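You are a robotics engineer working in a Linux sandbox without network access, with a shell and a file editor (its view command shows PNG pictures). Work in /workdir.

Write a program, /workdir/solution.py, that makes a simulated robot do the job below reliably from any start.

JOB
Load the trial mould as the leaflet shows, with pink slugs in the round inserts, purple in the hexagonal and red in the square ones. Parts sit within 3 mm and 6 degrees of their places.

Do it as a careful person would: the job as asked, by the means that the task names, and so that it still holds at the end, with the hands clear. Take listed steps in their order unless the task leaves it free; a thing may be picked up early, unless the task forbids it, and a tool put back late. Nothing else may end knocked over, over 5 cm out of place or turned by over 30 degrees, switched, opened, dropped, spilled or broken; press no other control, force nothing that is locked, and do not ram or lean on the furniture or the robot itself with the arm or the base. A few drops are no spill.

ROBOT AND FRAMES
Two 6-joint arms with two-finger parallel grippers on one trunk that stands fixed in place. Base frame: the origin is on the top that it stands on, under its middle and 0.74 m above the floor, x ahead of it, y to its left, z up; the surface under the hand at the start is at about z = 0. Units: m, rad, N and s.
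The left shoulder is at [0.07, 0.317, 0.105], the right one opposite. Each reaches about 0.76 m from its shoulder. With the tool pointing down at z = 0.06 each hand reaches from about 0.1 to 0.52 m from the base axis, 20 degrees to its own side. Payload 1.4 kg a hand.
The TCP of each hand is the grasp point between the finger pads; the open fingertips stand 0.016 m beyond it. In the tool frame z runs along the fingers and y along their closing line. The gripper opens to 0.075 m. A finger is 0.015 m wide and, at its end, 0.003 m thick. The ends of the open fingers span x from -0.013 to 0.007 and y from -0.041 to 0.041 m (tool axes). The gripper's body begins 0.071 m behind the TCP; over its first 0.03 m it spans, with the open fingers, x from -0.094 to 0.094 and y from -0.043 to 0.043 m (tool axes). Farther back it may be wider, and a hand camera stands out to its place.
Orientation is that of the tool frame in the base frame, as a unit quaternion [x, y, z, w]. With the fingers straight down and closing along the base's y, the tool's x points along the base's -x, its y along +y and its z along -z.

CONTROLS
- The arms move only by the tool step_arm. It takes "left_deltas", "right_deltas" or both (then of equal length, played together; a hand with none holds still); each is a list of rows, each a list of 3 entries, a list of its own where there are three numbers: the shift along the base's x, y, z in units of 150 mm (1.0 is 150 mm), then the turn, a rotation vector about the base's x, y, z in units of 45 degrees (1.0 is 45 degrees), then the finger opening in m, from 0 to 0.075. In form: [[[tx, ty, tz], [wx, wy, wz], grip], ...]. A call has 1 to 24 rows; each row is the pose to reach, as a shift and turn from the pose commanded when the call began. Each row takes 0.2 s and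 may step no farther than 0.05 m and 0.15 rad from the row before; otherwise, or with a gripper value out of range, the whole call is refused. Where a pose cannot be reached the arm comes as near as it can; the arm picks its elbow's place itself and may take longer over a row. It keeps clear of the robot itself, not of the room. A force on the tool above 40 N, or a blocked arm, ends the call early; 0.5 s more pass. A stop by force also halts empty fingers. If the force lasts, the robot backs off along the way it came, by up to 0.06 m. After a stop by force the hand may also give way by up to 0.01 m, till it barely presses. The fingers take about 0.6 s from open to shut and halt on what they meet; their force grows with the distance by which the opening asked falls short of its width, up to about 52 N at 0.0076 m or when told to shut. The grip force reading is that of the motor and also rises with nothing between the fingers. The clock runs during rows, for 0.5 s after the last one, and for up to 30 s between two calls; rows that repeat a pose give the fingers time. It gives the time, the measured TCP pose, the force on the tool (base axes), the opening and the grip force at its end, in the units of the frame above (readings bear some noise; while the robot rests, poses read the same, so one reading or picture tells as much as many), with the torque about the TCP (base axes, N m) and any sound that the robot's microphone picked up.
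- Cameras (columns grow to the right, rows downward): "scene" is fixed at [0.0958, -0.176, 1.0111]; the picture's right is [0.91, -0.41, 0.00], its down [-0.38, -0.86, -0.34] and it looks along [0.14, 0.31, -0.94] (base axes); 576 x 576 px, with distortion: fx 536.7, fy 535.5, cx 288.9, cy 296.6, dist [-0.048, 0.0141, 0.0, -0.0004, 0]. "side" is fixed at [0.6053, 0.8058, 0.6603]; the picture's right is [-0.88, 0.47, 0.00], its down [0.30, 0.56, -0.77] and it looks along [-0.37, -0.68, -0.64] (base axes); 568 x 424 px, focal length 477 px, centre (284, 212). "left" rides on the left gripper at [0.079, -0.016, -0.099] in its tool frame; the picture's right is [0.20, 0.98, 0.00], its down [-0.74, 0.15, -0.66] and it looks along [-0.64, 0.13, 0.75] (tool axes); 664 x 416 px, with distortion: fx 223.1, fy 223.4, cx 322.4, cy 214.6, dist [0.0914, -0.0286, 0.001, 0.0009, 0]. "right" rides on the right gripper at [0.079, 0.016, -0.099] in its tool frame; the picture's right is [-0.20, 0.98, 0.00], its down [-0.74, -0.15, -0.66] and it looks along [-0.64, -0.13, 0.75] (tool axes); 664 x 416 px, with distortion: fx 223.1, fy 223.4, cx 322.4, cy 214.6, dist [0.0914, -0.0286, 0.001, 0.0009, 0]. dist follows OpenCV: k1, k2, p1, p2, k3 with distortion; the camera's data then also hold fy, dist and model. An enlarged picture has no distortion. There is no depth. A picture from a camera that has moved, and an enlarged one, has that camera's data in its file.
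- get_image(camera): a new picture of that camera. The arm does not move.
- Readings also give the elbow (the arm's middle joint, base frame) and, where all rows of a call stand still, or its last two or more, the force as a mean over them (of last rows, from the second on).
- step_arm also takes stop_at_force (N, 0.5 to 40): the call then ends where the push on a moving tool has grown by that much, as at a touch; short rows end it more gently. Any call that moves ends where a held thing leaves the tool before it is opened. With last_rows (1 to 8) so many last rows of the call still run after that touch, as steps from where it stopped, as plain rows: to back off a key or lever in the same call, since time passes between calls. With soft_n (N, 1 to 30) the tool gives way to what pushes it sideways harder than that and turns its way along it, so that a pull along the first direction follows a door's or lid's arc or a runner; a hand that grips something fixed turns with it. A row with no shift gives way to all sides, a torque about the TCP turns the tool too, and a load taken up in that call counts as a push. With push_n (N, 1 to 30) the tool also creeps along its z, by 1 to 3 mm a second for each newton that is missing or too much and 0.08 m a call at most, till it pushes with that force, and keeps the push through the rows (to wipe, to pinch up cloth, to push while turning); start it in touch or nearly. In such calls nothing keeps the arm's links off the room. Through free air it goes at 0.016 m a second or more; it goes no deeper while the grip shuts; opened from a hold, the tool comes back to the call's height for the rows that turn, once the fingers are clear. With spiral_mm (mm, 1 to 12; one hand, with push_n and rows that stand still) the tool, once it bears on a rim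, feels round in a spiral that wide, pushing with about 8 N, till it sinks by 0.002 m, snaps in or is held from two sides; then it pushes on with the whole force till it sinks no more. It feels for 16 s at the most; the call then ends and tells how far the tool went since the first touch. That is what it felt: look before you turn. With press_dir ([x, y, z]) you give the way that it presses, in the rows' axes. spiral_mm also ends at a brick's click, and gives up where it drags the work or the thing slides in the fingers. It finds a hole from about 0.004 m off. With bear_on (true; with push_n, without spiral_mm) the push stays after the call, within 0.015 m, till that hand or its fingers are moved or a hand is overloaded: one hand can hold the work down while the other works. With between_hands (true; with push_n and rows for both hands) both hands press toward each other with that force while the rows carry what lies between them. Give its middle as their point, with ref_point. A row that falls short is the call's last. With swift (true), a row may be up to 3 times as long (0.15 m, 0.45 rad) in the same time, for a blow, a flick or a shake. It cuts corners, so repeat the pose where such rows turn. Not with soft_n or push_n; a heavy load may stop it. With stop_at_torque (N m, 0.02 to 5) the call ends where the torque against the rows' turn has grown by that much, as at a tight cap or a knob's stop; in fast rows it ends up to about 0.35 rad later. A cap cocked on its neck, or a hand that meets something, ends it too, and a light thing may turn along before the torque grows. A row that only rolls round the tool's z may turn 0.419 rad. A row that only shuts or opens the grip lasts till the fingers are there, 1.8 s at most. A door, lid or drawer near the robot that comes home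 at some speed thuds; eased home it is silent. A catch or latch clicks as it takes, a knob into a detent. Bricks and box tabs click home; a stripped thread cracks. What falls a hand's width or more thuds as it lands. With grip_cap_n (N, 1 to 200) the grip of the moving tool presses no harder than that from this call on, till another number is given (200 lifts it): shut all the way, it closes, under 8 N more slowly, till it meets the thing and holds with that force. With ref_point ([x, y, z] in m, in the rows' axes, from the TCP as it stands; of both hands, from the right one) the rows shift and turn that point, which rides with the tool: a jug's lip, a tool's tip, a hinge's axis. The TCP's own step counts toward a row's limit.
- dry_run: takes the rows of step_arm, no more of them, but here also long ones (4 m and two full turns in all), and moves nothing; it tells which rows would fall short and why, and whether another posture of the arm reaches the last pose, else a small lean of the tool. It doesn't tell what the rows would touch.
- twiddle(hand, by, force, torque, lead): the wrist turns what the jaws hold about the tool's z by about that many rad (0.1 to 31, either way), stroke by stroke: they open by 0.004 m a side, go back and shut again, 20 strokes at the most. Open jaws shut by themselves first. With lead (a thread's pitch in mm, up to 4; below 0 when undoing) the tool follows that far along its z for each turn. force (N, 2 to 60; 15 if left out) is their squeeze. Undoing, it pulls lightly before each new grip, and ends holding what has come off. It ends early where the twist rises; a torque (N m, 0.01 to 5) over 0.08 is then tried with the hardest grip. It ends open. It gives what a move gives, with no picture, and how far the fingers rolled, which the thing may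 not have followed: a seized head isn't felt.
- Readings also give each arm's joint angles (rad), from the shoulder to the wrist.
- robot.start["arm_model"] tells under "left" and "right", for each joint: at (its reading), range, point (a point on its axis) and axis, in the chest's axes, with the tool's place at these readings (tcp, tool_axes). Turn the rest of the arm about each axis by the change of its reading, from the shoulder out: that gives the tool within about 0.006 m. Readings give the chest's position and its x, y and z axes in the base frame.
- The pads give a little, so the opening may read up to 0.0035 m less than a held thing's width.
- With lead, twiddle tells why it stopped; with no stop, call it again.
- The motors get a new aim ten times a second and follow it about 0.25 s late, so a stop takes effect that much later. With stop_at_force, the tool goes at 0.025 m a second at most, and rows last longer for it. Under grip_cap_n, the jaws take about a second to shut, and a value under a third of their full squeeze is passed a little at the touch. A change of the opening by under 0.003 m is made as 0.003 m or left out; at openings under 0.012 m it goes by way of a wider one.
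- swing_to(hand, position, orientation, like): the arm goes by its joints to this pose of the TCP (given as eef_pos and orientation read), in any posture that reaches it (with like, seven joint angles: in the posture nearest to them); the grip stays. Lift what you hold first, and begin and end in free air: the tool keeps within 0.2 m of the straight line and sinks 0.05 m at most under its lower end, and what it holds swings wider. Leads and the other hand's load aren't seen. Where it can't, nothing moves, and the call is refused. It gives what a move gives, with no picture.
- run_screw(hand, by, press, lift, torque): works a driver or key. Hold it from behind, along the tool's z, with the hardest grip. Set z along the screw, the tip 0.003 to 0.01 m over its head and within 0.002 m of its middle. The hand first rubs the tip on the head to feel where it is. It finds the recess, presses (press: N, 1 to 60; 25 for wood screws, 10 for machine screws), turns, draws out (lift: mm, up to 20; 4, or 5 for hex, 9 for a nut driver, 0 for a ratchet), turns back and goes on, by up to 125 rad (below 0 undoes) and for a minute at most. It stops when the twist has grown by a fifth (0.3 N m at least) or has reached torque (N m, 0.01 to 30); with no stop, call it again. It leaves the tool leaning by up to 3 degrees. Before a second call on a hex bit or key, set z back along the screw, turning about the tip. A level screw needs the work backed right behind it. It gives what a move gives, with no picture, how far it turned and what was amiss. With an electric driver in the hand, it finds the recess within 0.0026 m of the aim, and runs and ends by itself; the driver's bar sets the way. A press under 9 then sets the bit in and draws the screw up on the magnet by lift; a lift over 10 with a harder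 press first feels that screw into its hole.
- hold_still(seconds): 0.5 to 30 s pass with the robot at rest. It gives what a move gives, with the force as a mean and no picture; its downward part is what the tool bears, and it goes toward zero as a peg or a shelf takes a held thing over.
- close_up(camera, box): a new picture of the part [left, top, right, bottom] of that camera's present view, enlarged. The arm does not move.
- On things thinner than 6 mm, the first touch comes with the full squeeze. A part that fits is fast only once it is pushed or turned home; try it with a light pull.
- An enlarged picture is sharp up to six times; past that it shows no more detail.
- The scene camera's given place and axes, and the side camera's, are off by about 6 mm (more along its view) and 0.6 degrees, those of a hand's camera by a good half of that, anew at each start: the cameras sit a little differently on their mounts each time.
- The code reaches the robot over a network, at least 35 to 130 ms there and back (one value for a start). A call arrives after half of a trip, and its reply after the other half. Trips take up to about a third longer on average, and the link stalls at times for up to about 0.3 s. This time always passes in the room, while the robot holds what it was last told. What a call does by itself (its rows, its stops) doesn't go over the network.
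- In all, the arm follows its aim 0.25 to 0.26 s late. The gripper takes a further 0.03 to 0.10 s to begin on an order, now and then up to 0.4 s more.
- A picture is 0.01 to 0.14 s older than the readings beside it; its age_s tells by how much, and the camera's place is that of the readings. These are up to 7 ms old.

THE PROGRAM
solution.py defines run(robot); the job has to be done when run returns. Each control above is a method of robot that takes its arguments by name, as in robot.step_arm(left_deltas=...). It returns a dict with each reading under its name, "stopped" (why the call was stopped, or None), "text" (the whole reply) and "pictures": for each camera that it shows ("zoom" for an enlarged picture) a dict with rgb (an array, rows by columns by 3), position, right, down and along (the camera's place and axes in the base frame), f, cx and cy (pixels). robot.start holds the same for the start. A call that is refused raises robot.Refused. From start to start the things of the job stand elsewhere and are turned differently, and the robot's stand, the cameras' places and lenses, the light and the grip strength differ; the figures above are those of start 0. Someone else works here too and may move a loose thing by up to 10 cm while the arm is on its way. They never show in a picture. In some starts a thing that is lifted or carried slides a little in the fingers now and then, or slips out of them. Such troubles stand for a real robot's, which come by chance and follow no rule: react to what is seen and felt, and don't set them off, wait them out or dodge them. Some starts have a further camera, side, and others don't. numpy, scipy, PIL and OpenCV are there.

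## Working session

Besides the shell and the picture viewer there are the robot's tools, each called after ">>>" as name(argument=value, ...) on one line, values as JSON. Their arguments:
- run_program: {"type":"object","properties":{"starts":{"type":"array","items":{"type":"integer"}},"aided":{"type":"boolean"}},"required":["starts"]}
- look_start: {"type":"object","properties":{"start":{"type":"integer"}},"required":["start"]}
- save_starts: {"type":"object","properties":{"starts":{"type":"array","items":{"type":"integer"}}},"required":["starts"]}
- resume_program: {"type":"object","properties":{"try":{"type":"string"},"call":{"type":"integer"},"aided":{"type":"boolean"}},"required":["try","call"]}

Start 0 reads:
clock: 0.0
left_eef_pos: [0.1586, 0.5391, 0.135]
left_orientation: [-0.004, 1.0, 0.003, -0.002]
left_contact_force: [-0.3, 1.1, 0.0]
left_torque: [0.03, 0.0, -0.01]
left_grip_width: 0.075
left_grip_force: 0.1
left_joint angles: [-1.03, 0.021, 0.0, 1.766, 1.351, 1.578, -1.021]
left_elbow: [0.0731, 0.3221, 0.3689]
right_eef_pos: [0.3975, -0.2977, 0.1315]
right_orientation: [0.003, 1.0, 0.003, 0.0]
right_contact_force: [0.0, 0.6, 0.5]
right_torque: [0.02, 0.01, -0.02]
right_grip_width: 0.075
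right_grip_force: 0.0
right_joint angles: [0.003, 0.433, 0.0, 1.271, 1.438, 1.566, 0.009]
right_elbow: [0.191, -0.3001, 0.3452]
chest position: [-0.0001, 0.0001, 0.1051]
chest axes: [[1.0, 0.0, 0.0], [0.0, 1.0, 0.0], [0.0, 0.0, 1.0]]
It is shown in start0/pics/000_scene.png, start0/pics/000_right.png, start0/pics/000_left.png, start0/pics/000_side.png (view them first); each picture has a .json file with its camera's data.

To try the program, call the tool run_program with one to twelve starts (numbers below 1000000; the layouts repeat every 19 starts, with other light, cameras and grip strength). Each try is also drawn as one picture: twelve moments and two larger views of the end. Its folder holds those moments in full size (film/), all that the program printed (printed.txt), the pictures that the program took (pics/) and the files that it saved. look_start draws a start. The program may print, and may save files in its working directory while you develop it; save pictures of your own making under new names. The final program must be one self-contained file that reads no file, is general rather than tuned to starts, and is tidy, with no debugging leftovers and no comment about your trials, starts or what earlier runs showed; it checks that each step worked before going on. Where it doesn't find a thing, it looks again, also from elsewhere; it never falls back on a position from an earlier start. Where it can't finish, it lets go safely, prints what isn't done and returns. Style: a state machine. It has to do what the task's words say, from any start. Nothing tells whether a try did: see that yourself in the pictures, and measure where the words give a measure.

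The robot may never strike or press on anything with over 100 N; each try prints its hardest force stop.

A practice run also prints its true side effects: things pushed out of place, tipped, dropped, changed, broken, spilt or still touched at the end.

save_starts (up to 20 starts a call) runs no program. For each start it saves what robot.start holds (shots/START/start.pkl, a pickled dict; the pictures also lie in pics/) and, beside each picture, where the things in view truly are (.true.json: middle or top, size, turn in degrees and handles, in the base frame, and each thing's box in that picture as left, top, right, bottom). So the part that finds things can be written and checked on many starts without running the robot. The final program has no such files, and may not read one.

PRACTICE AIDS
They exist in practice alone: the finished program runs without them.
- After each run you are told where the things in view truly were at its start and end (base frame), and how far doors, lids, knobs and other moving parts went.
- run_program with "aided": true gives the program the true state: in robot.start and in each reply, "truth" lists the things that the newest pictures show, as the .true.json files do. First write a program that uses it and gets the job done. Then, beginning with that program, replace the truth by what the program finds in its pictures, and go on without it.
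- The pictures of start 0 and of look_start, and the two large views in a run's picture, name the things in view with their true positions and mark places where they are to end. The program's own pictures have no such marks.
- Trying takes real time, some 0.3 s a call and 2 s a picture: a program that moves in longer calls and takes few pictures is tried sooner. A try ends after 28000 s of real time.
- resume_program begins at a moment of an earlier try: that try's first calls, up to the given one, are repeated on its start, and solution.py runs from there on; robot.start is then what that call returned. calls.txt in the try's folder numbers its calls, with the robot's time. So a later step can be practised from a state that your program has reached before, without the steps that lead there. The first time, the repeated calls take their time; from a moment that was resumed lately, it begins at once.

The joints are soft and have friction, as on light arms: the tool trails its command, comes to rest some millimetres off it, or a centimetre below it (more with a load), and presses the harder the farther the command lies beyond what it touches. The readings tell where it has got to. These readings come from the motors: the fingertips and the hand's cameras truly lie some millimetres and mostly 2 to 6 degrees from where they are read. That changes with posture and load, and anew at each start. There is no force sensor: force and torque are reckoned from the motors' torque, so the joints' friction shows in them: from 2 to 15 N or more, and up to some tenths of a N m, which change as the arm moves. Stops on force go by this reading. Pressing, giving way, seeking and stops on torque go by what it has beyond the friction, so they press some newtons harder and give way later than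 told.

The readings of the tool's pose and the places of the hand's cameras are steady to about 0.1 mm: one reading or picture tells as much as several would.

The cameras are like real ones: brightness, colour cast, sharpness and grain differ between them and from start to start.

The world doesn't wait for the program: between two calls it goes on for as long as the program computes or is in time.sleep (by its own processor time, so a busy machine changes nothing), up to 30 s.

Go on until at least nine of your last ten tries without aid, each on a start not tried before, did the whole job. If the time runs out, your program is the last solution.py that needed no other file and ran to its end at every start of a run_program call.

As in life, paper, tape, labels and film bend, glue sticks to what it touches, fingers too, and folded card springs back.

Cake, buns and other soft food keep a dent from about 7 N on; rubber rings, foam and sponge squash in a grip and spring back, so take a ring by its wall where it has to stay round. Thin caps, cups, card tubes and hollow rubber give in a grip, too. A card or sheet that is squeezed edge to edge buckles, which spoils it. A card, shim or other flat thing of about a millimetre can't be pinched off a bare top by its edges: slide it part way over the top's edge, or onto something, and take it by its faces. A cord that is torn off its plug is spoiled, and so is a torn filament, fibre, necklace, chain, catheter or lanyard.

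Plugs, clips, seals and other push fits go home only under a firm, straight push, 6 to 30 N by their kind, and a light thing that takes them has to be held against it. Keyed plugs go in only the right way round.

```bash
cd /workdir; ls -laR . | head -50; for f in start0/pics/*.json; do echo $f; cat $f; echo; done; nproc; free -g; python3 -c "import cv2, scipy, numpy; print(cv2.__version__, scipy.__version__, numpy.__version__)"
```

```text
.:
total 16
drwxr-xr-x  4 agent agent 4096 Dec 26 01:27 .
drwxr-xr-x 22 root  root  4096 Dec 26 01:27 ..
drwxr-xr-x  2 agent agent 4096 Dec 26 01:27 pics
drwxr-xr-x  3 agent agent 4096 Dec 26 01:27 start0

./pics:
total 8
drwxr-xr-x 2 agent agent 4096 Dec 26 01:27 .
drwxr-xr-x 4 agent agent 4096 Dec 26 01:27 ..

./start0:
total 12
drwxr-xr-x 3 agent agent 4096 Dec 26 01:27 .
drwxr-xr-x 4 agent agent 4096 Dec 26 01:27 ..
drwxr-xr-x 2 agent agent 4096 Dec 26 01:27 pics

./start0/pics:
total 1672
drwxr-xr-x 2 agent agent   4096 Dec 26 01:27 .
drwxr-xr-x 3 agent agent   4096 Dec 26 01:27 ..
-rw-r--r-- 1 agent agent    273 Jan  1  1970 000_left.json
-rw-r--r-- 1 agent agent 359400 Jan  1  1970 000_left.png
-rw-r--r-- 1 agent agent    275 Jan  1  1970 000_right.json
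-rw-r--r-- 1 agent agent 331976 Jan  1  1970 000_right.png
-rw-r--r-- 1 agent agent    271 Jan  1  1970 000_scene.json
-rw-r--r-- 1 agent agent 541890 Jan  1  1970 000_scene.png
-rw-r--r-- 1 agent agent    198 Jan  1  1970 000_side.json
-rw-r--r-- 1 agent agent 444550 Jan  1  1970 000_side.png
start0/pics/000_left.json
{"position": [0.0796, 0.5212, 0.2354], "right": [-0.2113, 0.9774, 0.0086], "down": [0.7406, 0.1543, 0.654], "along": [0.6379, 0.1445, -0.7564], "f": 223.1, "cx": 322.4, "cy": 214.6, "fy": 223.4, "dist": [0.0914, -0.0286, 0.001, 0.0009, 0], "model": "radial", "age_s": 0.03}
start0/pics/000_right.json
{"position": [0.3186, -0.281, 0.2311], "right": [0.2081, 0.9781, 0.005], "down": [0.7381, -0.1605, 0.6554], "along": [0.6418, -0.1327, -0.7553], "f": 223.1, "cx": 322.4, "cy": 214.6, "fy": 223.4, "dist": [0.0914, -0.0286, 0.001, 0.0009, 0], "model": "radial", "age_s": 0.028}
start0/pics/000_scene.json
{"position": [0.0958, -0.176, 1.0111], "right": [0.9126, -0.4088, 0.0], "down": [-0.3843, -0.858, -0.3408], "along": [0.1393, 0.311, -0.9401], "f": 536.7, "cx": 288.9, "cy": 296.6, "fy": 535.5, "dist": [-0.048, 0.0141, 0.0, -0.0004, 0], "model": "radial", "age_s": 0.079}
start0/pics/000_side.json
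{"position": [0.6053, 0.8058, 0.6603], "right": [-0.8808, 0.4734, 0.0], "down": [0.3014, 0.5607, -0.7712], "along": [-0.3651, -0.6793, -0.6366], "f": 477.0, "cx": 284.0, "cy": 212.0, "age_s": 0.044}
2
               total        used        free      shared  buff/cache   available
Mem:               3           0           3           0           0           3
Swap:              0           0           0
4.12.0 1.16.1 2.3.5
```

View /workdir/start0/pics/000_scene.png

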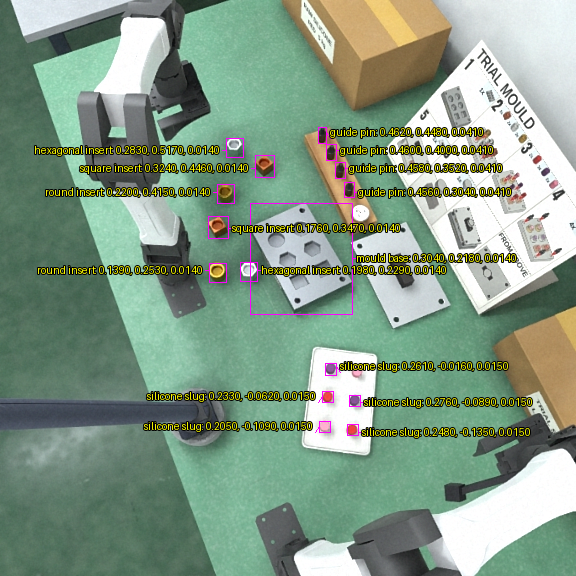

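View /workdir/start0/pics/000_right.png

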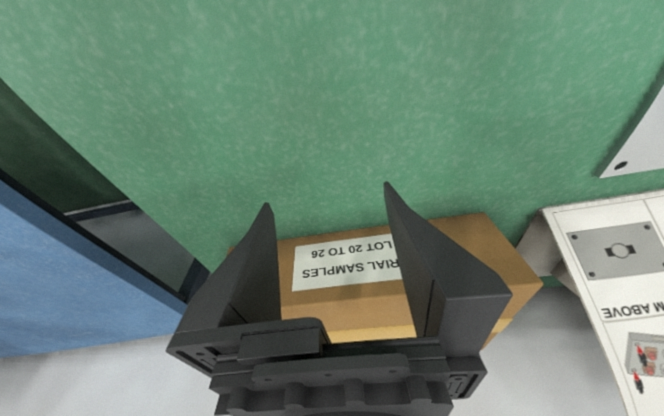

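View /workdir/start0/pics/000_left.png

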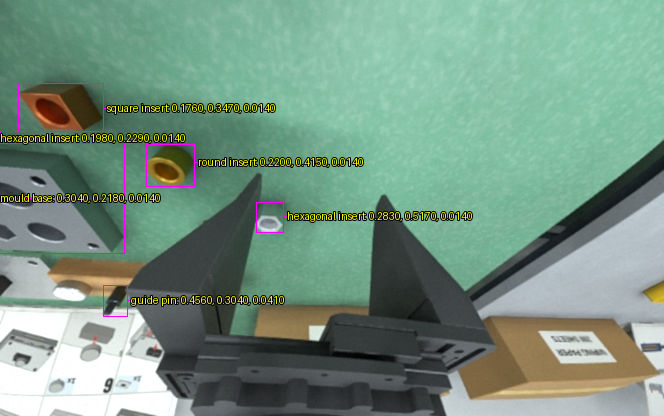

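View /workdir/start0/pics/000_side.png

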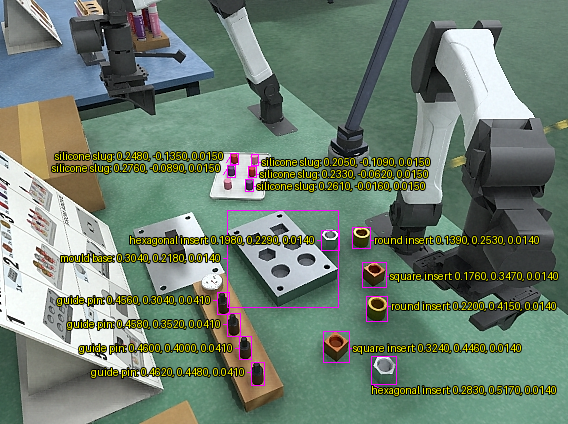

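>>> save_starts(starts=[0,1,2,3,4,5,6,7,8,9,10,11,12,13,14,15,16,17,18])

```text
shots/0: start.pkl, pics/000_scene.true.json, pics/000_right.true.json, pics/000_left.true.json, pics/000_side.true.json
shots/1: start.pkl, pics/000_scene.true.json, pics/000_right.true.json, pics/000_left.true.json, pics/000_side.true.json
shots/2: start.pkl, pics/000_scene.true.json, pics/000_right.true.json, pics/000_left.true.json, pics/000_side.true.json
shots/3: start.pkl, pics/000_scene.true.json, pics/000_right.true.json, pics/000_left.true.json, pics/000_side.true.json
shots/4: start.pkl, pics/000_scene.true.json, pics/000_right.true.json, pics/000_left.true.json, pics/000_side.true.json
shots/5: start.pkl, pics/000_scene.true.json, pics/000_right.true.json, pics/000_left.true.json, pics/000_side.true.json
shots/6: start.pkl, pics/000_scene.true.json, pics/000_right.true.json, pics/000_left.true.json, pics/000_side.true.json
shots/7: start.pkl, pics/000_scene.true.json, pics/000_right.true.json, pics/000_left.true.json, pics/000_side.true.json
shots/8: start.pkl, pics/000_scene.true.json, pics/000_right.true.json, pics/000_left.true.json, pics/000_side.true.json
shots/9: start.pkl, pics/000_scene.true.json, pics/000_right.true.json, pics/000_left.true.json, pics/000_side.true.json
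shots/10: start.pkl, pics/000_scene.true.json, pics/000_right.true.json, pics/000_left.true.json, pics/000_side.true.json
shots/11: start.pkl, pics/000_scene.true.json, pics/000_right.true.json, pics/000_left.true.json, pics/000_side.true.json
shots/12: start.pkl, pics/000_scene.true.json, pics/000_right.true.json, pics/000_left.true.json, pics/000_side.true.json
shots/13: start.pkl, pics/000_scene.true.json, pics/000_right.true.json, pics/000_left.true.json, pics/000_side.true.json
shots/14: start.pkl, pics/000_scene.true.json, pics/000_right.true.json, pics/000_left.true.json, pics/000_side.true.json
shots/15: start.pkl, pics/000_scene.true.json, pics/000_right.true.json, pics/000_left.true.json, pics/000_side.true.json
shots/16: start.pkl, pics/000_scene.true.json, pics/000_right.true.json, pics/000_left.true.json, pics/000_side.true.json
shots/17: start.pkl, pics/000_scene.true.json, pics/000_right.true.json, pics/000_left.true.json, pics/000_side.true.json
shots/18: start.pkl, pics/000_scene.true.json, pics/000_right.true.json, pics/000_left.true.json, pics/000_side.true.json
```

```bash
cd /workdir; ls -R shots/0; cat shots/0/pics/000_scene.true.json; echo; python3 -c "
import pickle
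d=pickle.load(open('shots/0/start.pkl','rb'))
for k,v in d.items():
    if k=='pictures':
        for c,p in v.items(): print(c,{kk:(vv.shape if hasattr(vv,'shape') else vv) for kk,vv in p.items()})
    else: print(k,':',v)
"
```

```text
shots/0:
pics
start.pkl

shots/0/pics:
000_left.json
000_left.png
000_left.true.json
000_right.json
000_right.png
000_right.true.json
000_scene.json
000_scene.png
000_scene.true.json
000_side.json
000_side.png
000_side.true.json
{"time_s": 0.0, "things": [{"name": "mould base", "centre": [0.304, 0.218, 0.014], "size": [0.2, 0.128, 0.028], "yaw": -87.0, "tilt": 0, "foot_top_z": [0.0, 0.028], "box": [250, 203, 352, 314]}, {"name": "round insert", "centre": [0.139, 0.253, 0.014], "size": [0.032, 0.032, 0.028], "yaw": -104.0, "tilt": 0, "foot_top_z": [0.0, 0.028], "box": [209, 263, 226, 282]}, {"name": "silicone slug", "centre": [0.205, -0.109, 0.015], "size": [0.018, 0.018, 0.022], "yaw": -121.0, "tilt": 0, "foot_top_z": [0.004, 0.026], "box": [319, 421, 330, 432]}, {"name": "hexagonal insert", "centre": [0.283, 0.517, 0.014], "size": [0.03, 0.035, 0.028], "yaw": -56.0, "tilt": 0, "foot_top_z": [0.0, 0.028], "box": [226, 138, 243, 157]}, {"name": "round insert", "centre": [0.22, 0.415, 0.014], "size": [0.032, 0.032, 0.028], "yaw": -70.0, "tilt": 0, "foot_top_z": [0.0, 0.028], "box": [217, 184, 234, 203]}, {"name": "silicone slug", "centre": [0.276, -0.089, 0.015], "size": [0.018, 0.018, 0.022], "yaw": -121.0, "tilt": 0, "foot_top_z": [0.004, 0.026], "box": [349, 395, 360, 406]}, {"name": "silicone slug", "centre": [0.261, -0.016, 0.015], "size": [0.018, 0.018, 0.022], "yaw": -121.0, "tilt": 0, "foot_top_z": [0.004, 0.026], "box": [325, 363, 336, 375]}, {"name": "square insert", "centre": [0.324, 0.446, 0.014], "size": [0.028, 0.028, 0.028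], "yaw": -72.0, "tilt": 0, "foot_top_z": [0.0, 0.028], "box": [255, 155, 274, 177]}, {"name": "silicone slug", "centre": [0.248, -0.135, 0.015], "size": [0.018, 0.018, 0.022], "yaw": -121.0, "tilt": 0, "foot_top_z": [0.004, 0.026], "box": [347, 424, 358, 435]}, {"name": "square insert", "centre": [0.176, 0.347, 0.014], "size": [0.028, 0.028, 0.028], "yaw": -82.0, "tilt": 0, "foot_top_z": [0.0, 0.028], "box": [208, 216, 228, 238]}, {"name": "silicone slug", "centre": [0.233, -0.062, 0.015], "size": [0.018, 0.018, 0.022], "yaw": -121.0, "tilt": 0, "foot_top_z": [0.004, 0.026], "box": [322, 391, 333, 402]}, {"name": "guide pin", "centre": [0.462, 0.448, 0.041], "size": [0.018, 0.018, 0.057], "yaw": -92.0, "tilt": 0, "foot_top_z": [0.012, 0.069], "box": [318, 127, 326, 143]}, {"name": "hexagonal insert", "centre": [0.198, 0.229, 0.014], "size": [0.03, 0.035, 0.028], "yaw": -120.0, "tilt": 0, "foot_top_z": [0.0, 0.028], "box": [240, 262, 257, 281]}, {"name": "guide pin", "centre": [0.46, 0.4, 0.041], "size": [0.018, 0.018, 0.057], "yaw": -92.0, "tilt": 0, "foot_top_z": [0.012, 0.069], "box": [326, 144, 336, 160]}, {"name": "guide pin", "centre": [0.458, 0.352, 0.041], "size": [0.018, 0.018, 0.057], "yaw": -92.0, "tilt": 0, "foot_top_z": [0.012, 0.069], "box": [335, 162, 345, 178]}, {"name": "guide pin", "centre": [0.456, 0.304, 0.041], "size": [0.018, 0.018, 0.057], "yaw": -92.0, "tilt": 0, "foot_top_z": [0.012, 0.069], "box": [344, 182, 354, 197]}]}
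stopped : None
text : clock: 0.0
left_eef_pos: [0.1586, 0.5391, 0.135]
left_orientation: [-0.004, 1.0, 0.003, -0.002]
left_contact_force: [-0.3, 1.1, 0.0]
left_torque: [0.03, 0.0, -0.01]
left_grip_width: 0.075
left_grip_force: 0.1
left_joint angles: [-1.03, 0.021, 0.0, 1.766, 1.351, 1.578, -1.021]
left_elbow: [0.0731, 0.3221, 0.3689]
right_eef_pos: [0.3975, -0.2977, 0.1315]
right_orientation: [0.003, 1.0, 0.003, 0.0]
right_contact_force: [0.0, 0.6, 0.5]
right_torque: [0.02, 0.01, -0.02]
right_grip_width: 0.075
right_grip_force: 0.0
right_joint angles: [0.003, 0.433, 0.0, 1.271, 1.438, 1.566, 0.009]
right_elbow: [0.191, -0.3001, 0.3452]
chest position: [-0.0001, 0.0001, 0.1051]
chest axes: [[1.0, 0.0, 0.0], [0.0, 1.0, 0.0], [0.0, 0.0, 1.0]]
clock : 0.0
left_eef_pos : [0.1586, 0.5391, 0.135]
left_orientation : [-0.004, 1.0, 0.003, -0.002]
left_contact_force : [-0.3, 1.1, 0.0]
left_torque : [0.03, 0.0, -0.01]
left_grip_width : 0.075
left_grip_force : 0.1
left_joint angles : [-1.03, 0.021, 0.0, 1.766, 1.351, 1.578, -1.021]
left_elbow : [0.0731, 0.3221, 0.3689]
right_eef_pos : [0.3975, -0.2977, 0.1315]
right_orientation : [0.003, 1.0, 0.003, 0.0]
right_contact_force : [0.0, 0.6, 0.5]
right_torque : [0.02, 0.01, -0.02]
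right_grip_width : 0.075
right_grip_force : 0.0
right_joint angles : [0.003, 0.433, 0.0, 1.271, 1.438, 1.566, 0.009]
right_elbow : [0.191, -0.3001, 0.3452]
chest position : [-0.0001, 0.0001, 0.1051]
chest axes : [[1.0, 0.0, 0.0], [0.0, 1.0, 0.0], [0.0, 0.0, 1.0]]
scene {'position': (3,), 'right': (3,), 'down': (3,), 'along': (3,), 'f': 536.7, 'cx': 288.9, 'cy': 296.6, 'fy': 535.5, 'dist': (5,), 'model': 'radial', 'age_s': 0.079, 'rgb': (576, 576, 3)}
right {'position': (3,), 'right': (3,), 'down': (3,), 'along': (3,), 'f': 223.1, 'cx': 322.4, 'cy': 214.6, 'fy': 223.4, 'dist': (5,), 'model': 'radial', 'age_s': 0.028, 'rgb': (416, 664, 3)}
left {'position': (3,), 'right': (3,), 'down': (3,), 'along': (3,), 'f': 223.1, 'cx': 322.4, 'cy': 214.6, 'fy': 223.4, 'dist': (5,), 'model': 'radial', 'age_s': 0.03, 'rgb': (416, 664, 3)}
side {'position': (3,), 'right': (3,), 'down': (3,), 'along': (3,), 'f': 477.0, 'cx': 284.0, 'cy': 212.0, 'age_s': 0.044, 'rgb': (424, 568, 3)}
arm_model : {'left': {'at': [-1.02887, 0.02147, 0.0, 1.76558, 1.35036, 1.5783, -1.02067], 'range': [[-2.58309, 3.01942], [-1.53589, 2.05949], [0.0, 0.0], [0.03491, 3.05433], [-1.53589, 1.53589], [0.03491, 3.10669], [-2.05949, 2.05949]], 'point': [[0.06, 0.3, -0.0409], [0.0703, 0.3171, 0.0], [0.0703, 0.3171, 0.0], [0.0733, 0.322, 0.264], [0.2033, 0.538, 0.27], [0.2238, 0.5721, 0.1962], [0.2033, 0.5386, 0.1607]], 'axis': [[0.0, 0.0, -1.0], [-0.8568, 0.5157, 0.0], [0.0, 0.0, 0.0], [-0.8568, 0.5157, 0.0], [-0.8568, 0.5157, 0.0], [0.5157, 0.8568, 0.0041], [0.0043, -0.0074, 1.0]], 'slides': [False, False, False, False, False, False, False], 'tcp': [0.1587, 0.5392, 0.0299], 'tool_axes': [[-1.0, -0.0084, 0.0042], [-0.0083, 0.9999, 0.0074], [-0.0043, 0.0074, -1.0]]}, 'right': {'at': [0.00279, 0.43214, 0.0, 1.2706, 1.43885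, 1.56573, 0.0082], 'range': [[-2.58309, 3.01942], [-1.53589, 2.05949], [0.0, 0.0], [0.03491, 3.05433], [-1.53589, 1.53589], [0.03491, 3.10669], [-2.05949, 2.05949]], 'point': [[0.06, -0.3, -0.0409], [0.08, -0.2999, 0.0], [0.08, -0.2999, 0.0], [0.1906, -0.2996, 0.2398], [0.4413, -0.2989, 0.267], [0.4808, -0.2988, 0.193], [0.4413, -0.2987, 0.1577]], 'axis': [[0.0, 0.0, 1.0], [-0.0029, 1.0, 0.0], [0.0, 0.0, 0.0], [-0.0029, 1.0, 0.0], [-0.0029, 1.0, 0.0], [-1.0, -0.0029, -0.0002], [0.0001, 0.0051, -1.0]], 'slides': [False, False, False, False, False, False, False], 'tcp': [0.3974, -0.2978, 0.0267], 'tool_axes': [[-1.0, 0.0054, -0.0001], [0.0054, 1.0, 0.0051], [0.0001, 0.0051, -1.0]]}}
```

```bash
cd /workdir; python3 -c "
import cv2, numpy as np
ims=[cv2.imread(f'shots/{i}/pics/000_scene.png') for i in range(19)]
print([im.shape for im in ims])
ims=[cv2.resize(im,(576,576)) for im in ims]
ims+= [np.zeros_like(ims[0])]*5
for k in range(4):
    g=np.vstack([np.hstack(ims[k*6+r*3:k*6+r*3+3]) for r in range(2)])
    cv2.imwrite(f'pics/m{k}.png',g)
"
cat > solution.py <<'EOF'
import numpy as np
def run(robot):
    print(robot.start['pictures'].keys())
    for cam, box in (("scene",[390,30,576,320]),("scene",[420,60,520,170]),("scene",[470,110,576,220]),("scene",[400,150,510,260]),("scene",[450,200,560,310]),("scene",[240,190,370,320]),("scene",[290,120,400,240]),("scene",[340,210,460,330]),("scene",[280,340,400,460]),("side",[0,170,170,420]),("side",[210,200,350,320]),("side",[170,260,300,410]),("side",[120,200,240,300])):
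        r=robot.close_up(camera=cam, box=box)
        print(r['text']); print({k:(v if k!='rgb' else v.shape) for k,v in r['pictures']['zoom'].items()})
EOF
```

```text
[(576, 576, 3), (576, 576, 3), (576, 576, 3), (576, 576, 3), (576, 576, 3), (576, 576, 3), (576, 576, 3), (576, 576, 3), (576, 576, 3), (576, 576, 3), (576, 576, 3), (576, 576, 3), (576, 576, 3), (576, 576, 3), (576, 576, 3), (576, 576, 3), (576, 576, 3), (576, 576, 3), (576, 576, 3)]
```

>>> run_program(starts=[0], aided=true)

```text
start 0: the program ran to its end; ended at 1 s after 13 calls; force stops 0; side effects: none; picture: runs/002_start0/film.png
truly, at the start (base frame, m): mould base middle [0.304, 0.218, 0.014], turned -87.0 degrees; round insert middle [0.139, 0.253, 0.014], turned -104.0 degrees; silicone slug middle [0.205, -0.109, 0.015], turned -121.0 degrees; hexagonal insert middle [0.283, 0.517, 0.014], turned -56.0 degrees; round insert middle [0.22, 0.415, 0.014], turned -70.0 degrees; silicone slug middle [0.276, -0.089, 0.015], turned -121.0 degrees; silicone slug middle [0.261, -0.016, 0.015], turned -121.0 degrees; square insert middle [0.324, 0.446, 0.014], turned -72.0 degrees; silicone slug middle [0.248, -0.135, 0.015], turned -121.0 degrees; square insert middle [0.176, 0.347, 0.014], turned -82.0 degrees; silicone slug middle [0.233, -0.062, 0.015], turned -121.0 degrees; guide pin middle [0.462, 0.448, 0.041], turned -92.0 degrees; hexagonal insert middle [0.198, 0.229, 0.014], turned -120.0 degrees; guide pin middle [0.46, 0.4, 0.041], turned -92.0 degrees; guide pin middle [0.458, 0.352, 0.041], turned -92.0 degrees; guide pin middle [0.456, 0.304, 0.041], turned -92.0 degrees
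truly, at the end (base frame, m): mould base middle [0.304, 0.218, 0.014], turned -87.0 degrees; round insert middle [0.139, 0.253, 0.014], turned -104.0 degrees; silicone slug middle [0.205, -0.109, 0.015], turned -121.0 degrees; hexagonal insert middle [0.283, 0.517, 0.014], turned -56.0 degrees; round insert middle [0.22, 0.415, 0.014], turned -70.0 degrees; silicone slug middle [0.276, -0.089, 0.015], turned -121.0 degrees; silicone slug middle [0.261, -0.016, 0.015], turned -121.0 degrees; square insert middle [0.324, 0.446, 0.014], turned -72.0 degrees; silicone slug middle [0.248, -0.135, 0.015], turned -121.0 degrees; square insert middle [0.176, 0.347, 0.014], turned -82.0 degrees; silicone slug middle [0.233, -0.062, 0.015], turned -121.0 degrees; guide pin middle [0.462, 0.448, 0.041], turned -92.0 degrees; hexagonal insert middle [0.198, 0.229, 0.014], turned -120.0 degrees; guide pin middle [0.46, 0.4, 0.041], turned -92.0 degrees; guide pin middle [0.458, 0.352, 0.041], turned -92.0 degrees; guide pin middle [0.456, 0.304, 0.041], turned -92.0 degrees
6.8, 'cx': -825.5, 'cy': 503.5, 'age_s': 0.103, 'rgb': (576, 576, 3)}
4.41 times; it has an f, cx and cy of its own
{'position': array([ 0.0958, -0.176 ,  1.0111]), 'right': array([ 0.9126, -0.4088,  0.    ]), 'down': array([-0.3843, -0.858 , -0.3408]), 'along': array([ 0.1393,  0.311 , -0.9401]), 'f': 2366.2, 'cx': 216.5, 'cy': 472.4, 'age_s': 0.07, 'rgb': (576, 576, 3)}
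4.74 times; it has an f, cx and cy of its own
{'position': array([ 0.0958, -0.176 ,  1.0111]), 'right': array([ 0.9126, -0.4088,  0.    ]), 'down': array([-0.3843, -0.858 , -0.3408]), 'along': array([ 0.1393,  0.311 , -0.9401]), 'f': 2543.4, 'cx': 20.1, 'cy': 844.8, 'age_s': 0.103, 'rgb': (576, 576, 3)}
4.76 times; it has an f, cx and cy of its own
{'position': array([ 0.0958, -0.176 ,  1.0111]), 'right': array([ 0.9126, -0.4088,  0.    ]), 'down': array([-0.3843, -0.858 , -0.3408]), 'along': array([ 0.1393,  0.311 , -0.9401]), 'f': 2552.2, 'cx': -243.2, 'cy': 415.5, 'age_s': 0.06, 'rgb': (576, 576, 3)}
4.75 times; it has an f, cx and cy of its own
{'position': array([ 0.0958, -0.176 ,  1.0111]), 'right': array([ 0.9126, -0.4088,  0.    ]), 'down': array([-0.3843, -0.858 , -0.3408]), 'along': array([ 0.1393,  0.311 , -0.9401]), 'f': 2548.7, 'cx': 43.5, 'cy': -206.9, 'age_s': 0.094, 'rgb': (576, 576, 3)}
1.70 times; it has an f, cx and cy of its own
{'position': array([0.6053, 0.8058, 0.6603]), 'right': array([-0.8808,  0.4734,  0.    ]), 'down': array([ 0.3014,  0.5607, -0.7712]), 'along': array([-0.3651, -0.6793, -0.6366]), 'f': 808.9, 'cx': 481.7, 'cy': 71.2, 'age_s': 0.036, 'rgb': (424, 568, 3)}
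3.53 times; it has an f, cx and cy of its own
{'position': array([0.6053, 0.8058, 0.6603]), 'right': array([-0.8808,  0.4734,  0.    ]), 'down': array([ 0.3014,  0.5607, -0.7712]), 'along': array([-0.3651, -0.6793, -0.6366]), 'f': 1685.3, 'cx': 298.1, 'cy': 42.4, 'age_s': 0.069, 'rgb': (424, 568, 3)}
2.83 times; it has an f, cx and cy of its own
{'position': array([0.6053, 0.8058, 0.6603]), 'right': array([-0.8808,  0.4734,  0.    ]), 'down': array([ 0.3014,  0.5607, -0.7712]), 'along': array([-0.3651, -0.6793, -0.6366]), 'f': 1348.2, 'cx': 422.5, 'cy': -135.7, 'age_s': 0.083, 'rgb': (424, 568, 3)}
4.24 times; it has an f, cx and cy of its own
{'position': array([0.6053, 0.8058, 0.6603]), 'right': array([-0.8808,  0.4734,  0.    ]), 'down': array([ 0.3014,  0.5607, -0.7712]), 'along': array([-0.3651, -0.6793, -0.6366]), 'f': 2022.3, 'cx': 725.0, 'cy': 50.9, 'age_s': 0.04, 'rgb': (424, 568, 3)}
```

View /workdir/pics/m0.png

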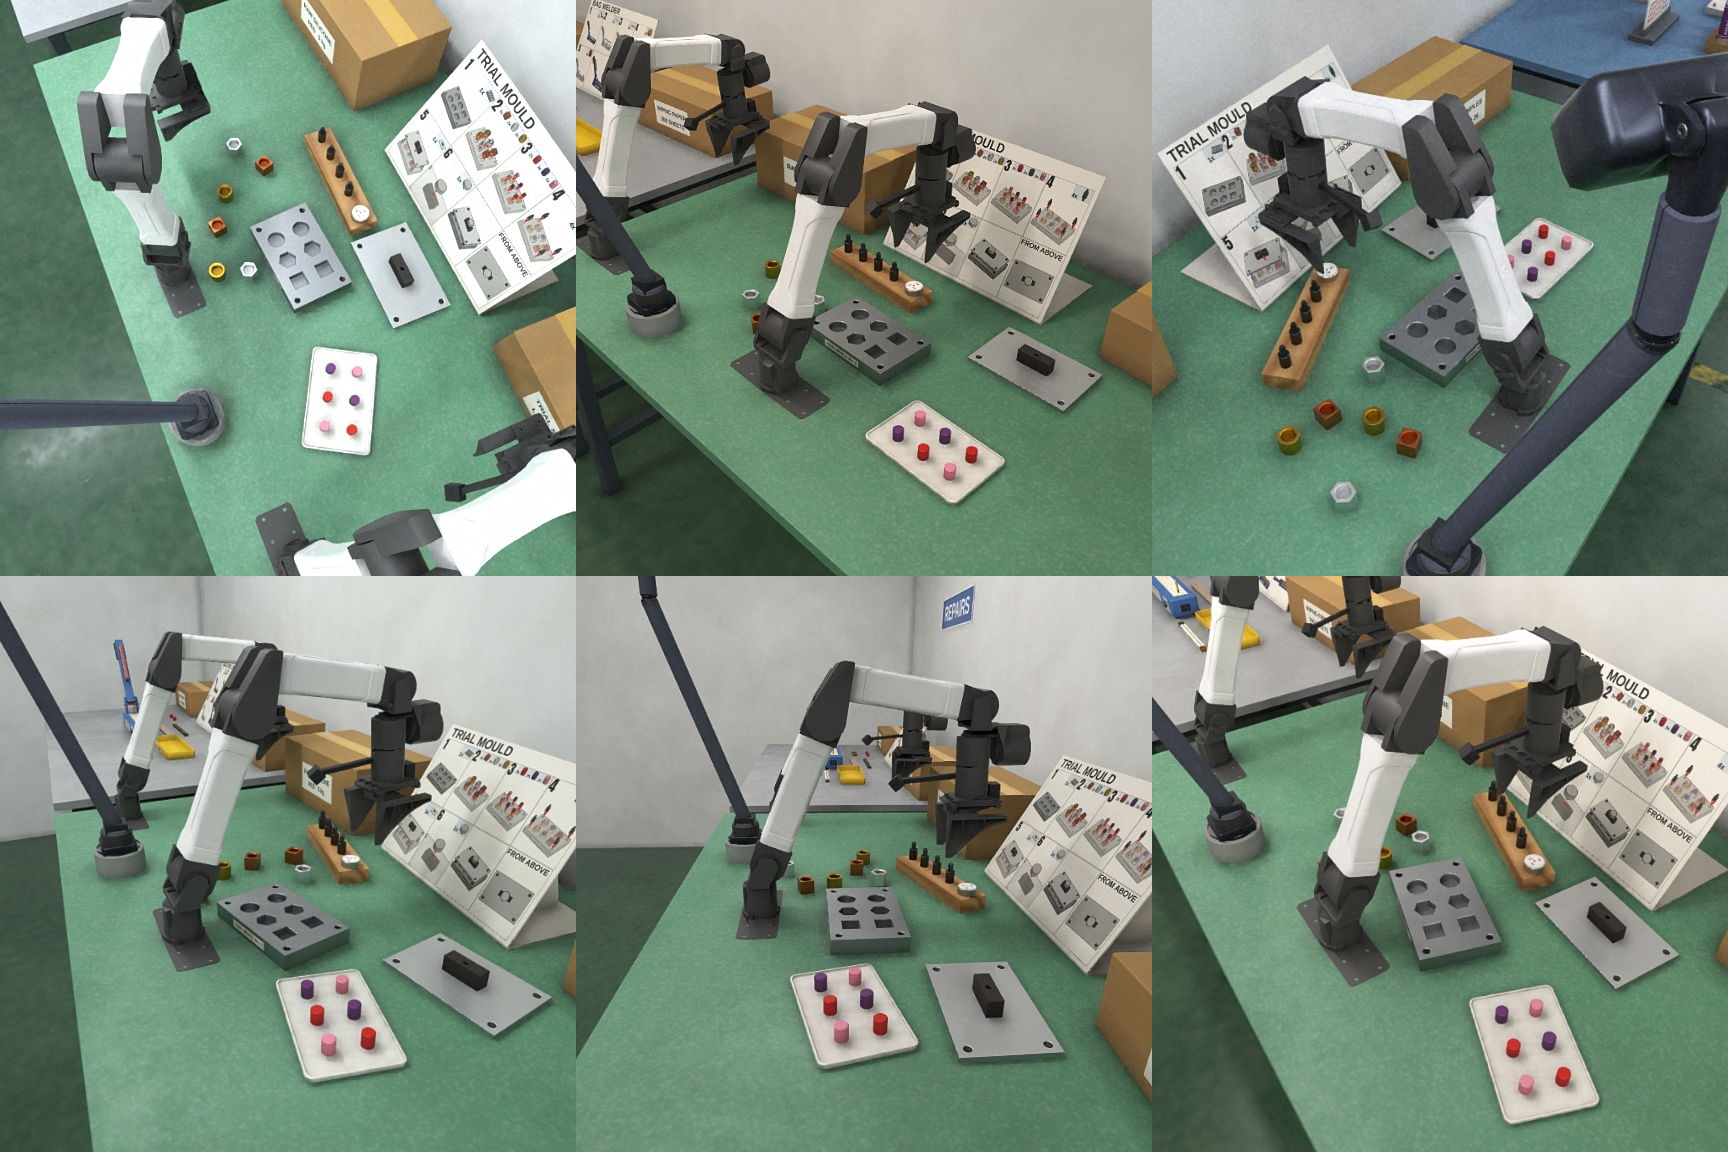

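View /workdir/pics/m1.png

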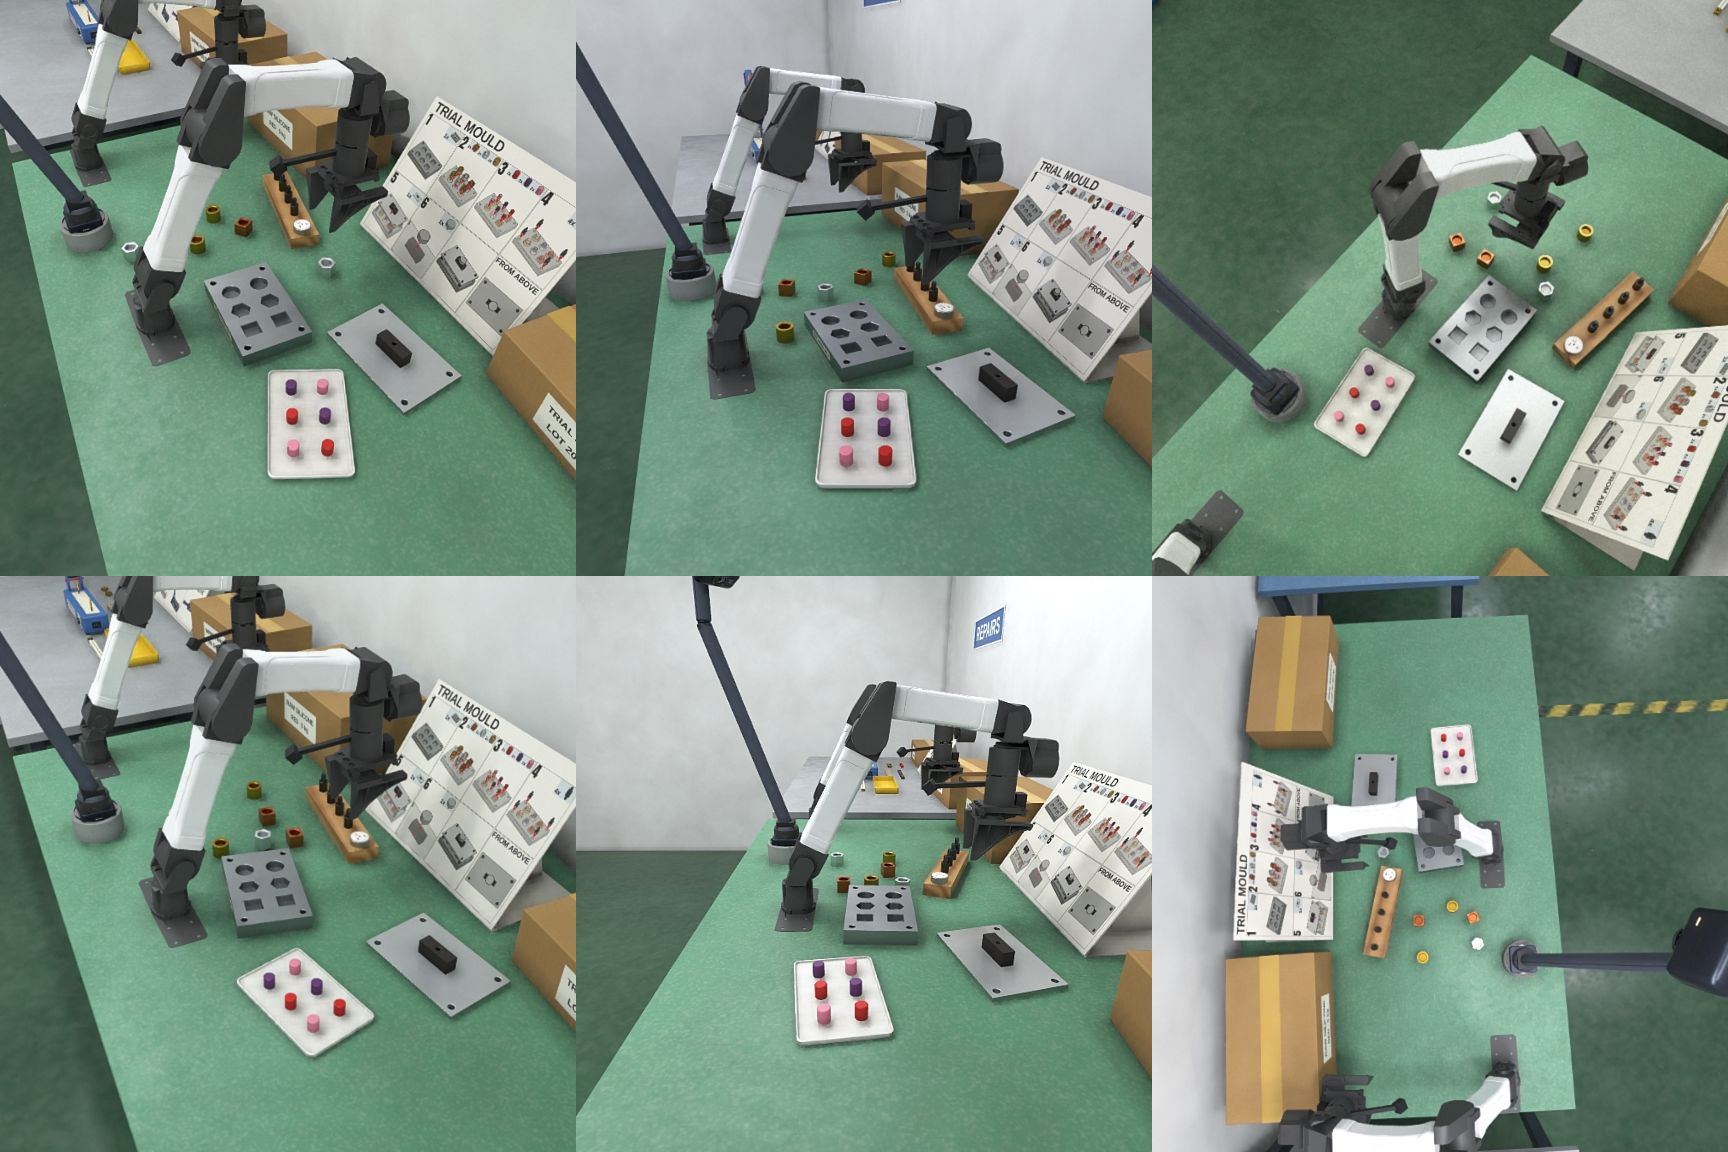

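View /workdir/pics/m2.png

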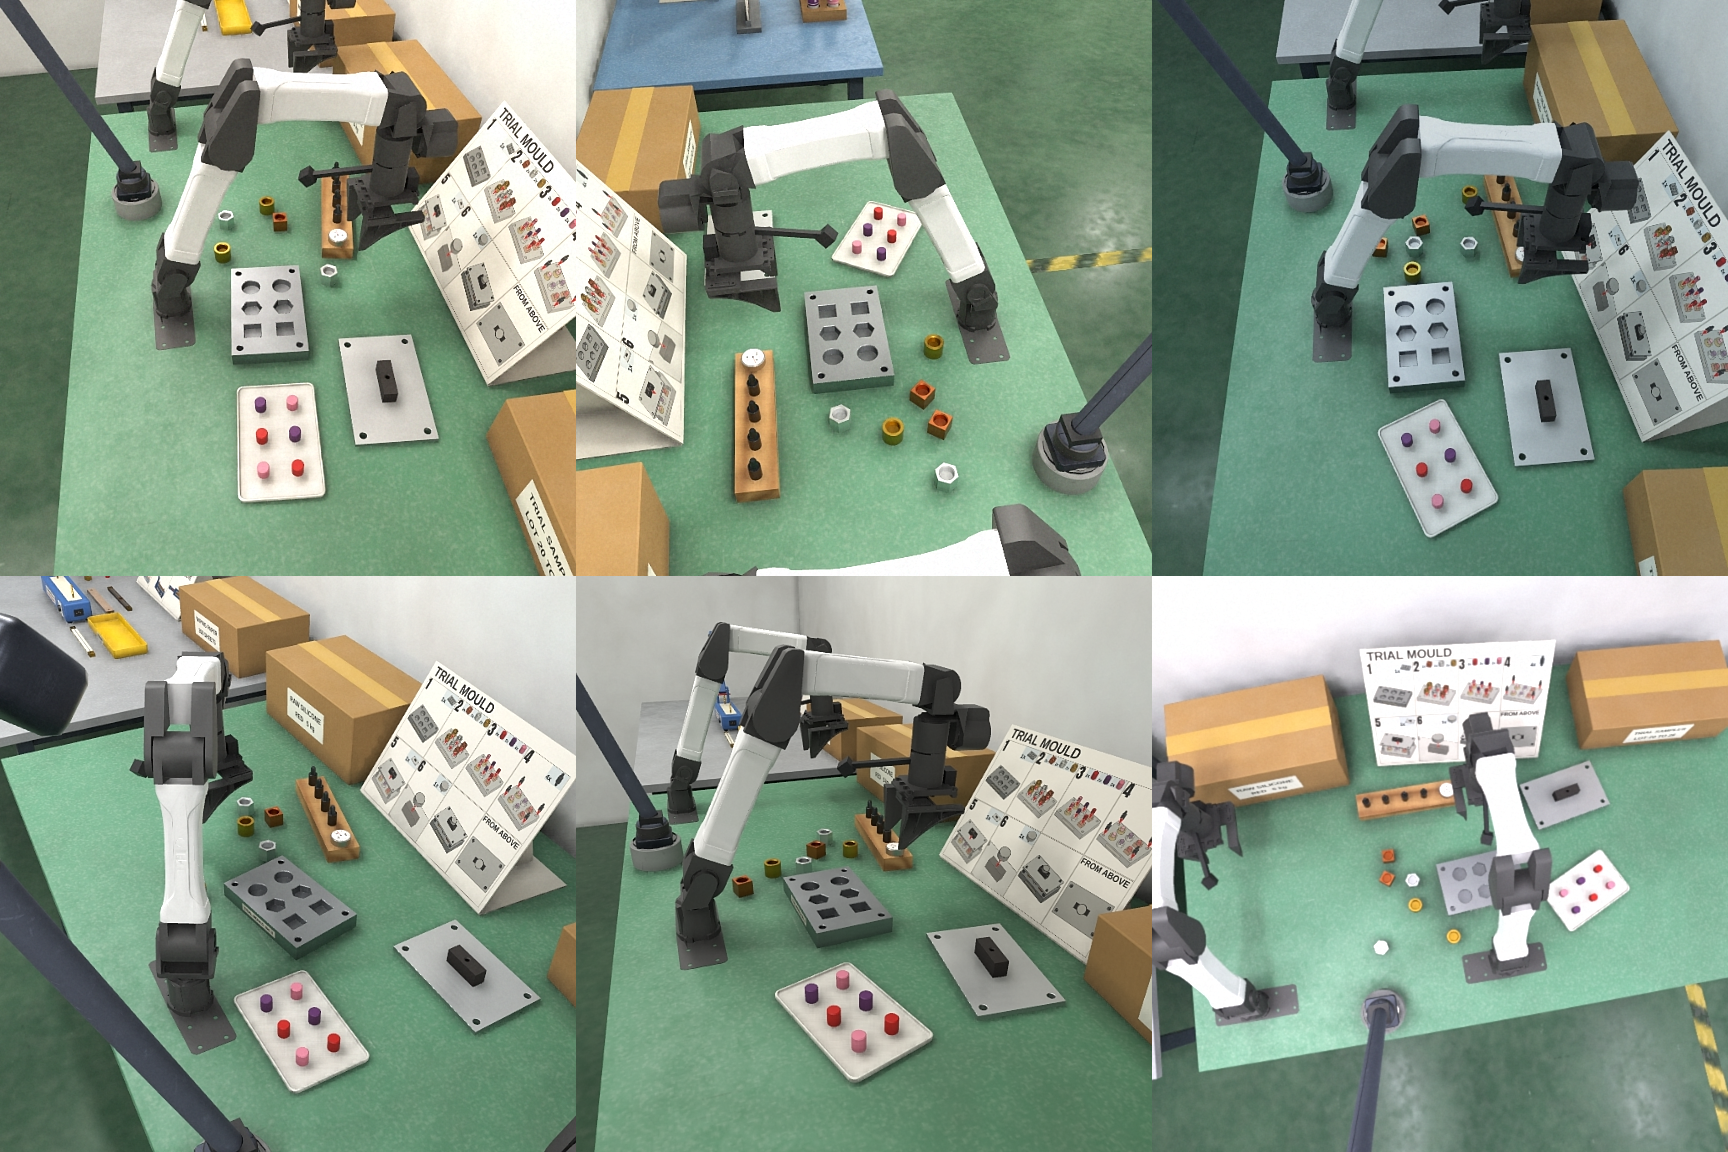

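```bash
cd /workdir; ls -R runs | head -80; cat runs/002_start0/calls.txt
```

```text
runs:
002_start0

runs/002_start0:
calls.txt
film
film.png
pics
printed.txt
solution.py

runs/002_start0/film:
00_0s.png
01_0s.png
02_0s.png
03_0s.png
04_0s.png
05_0s.png
06_1s.png
07_1s.png
08_1s.png
09_1s.png
10_1s.png
11_1s.png

runs/002_start0/pics:
000_left.json
000_left.png
000_right.json
000_right.png
000_scene.json
000_scene.png
000_side.json
000_side.png
001_zoom.json
001_zoom.png
002_zoom.json
002_zoom.png
003_zoom.json
003_zoom.png
004_zoom.json
004_zoom.png
005_zoom.json
005_zoom.png
006_zoom.json
006_zoom.png
007_zoom.json
007_zoom.png
008_zoom.json
008_zoom.png
009_zoom.json
009_zoom.png
010_zoom.json
010_zoom.png
011_zoom.json
011_zoom.png
012_zoom.json
012_zoom.png
013_zoom.json
013_zoom.png
1 0.1 s close_up
2 0.2 s close_up
3 0.3 s close_up
4 0.4 s close_up
5 0.5 s close_up
6 0.6 s close_up
7 0.7 s close_up
8 0.8 s close_up
9 0.9 s close_up
10 1.0 s close_up
11 1.1 s close_up
12 1.2 s close_up
13 1.3 s close_up
```

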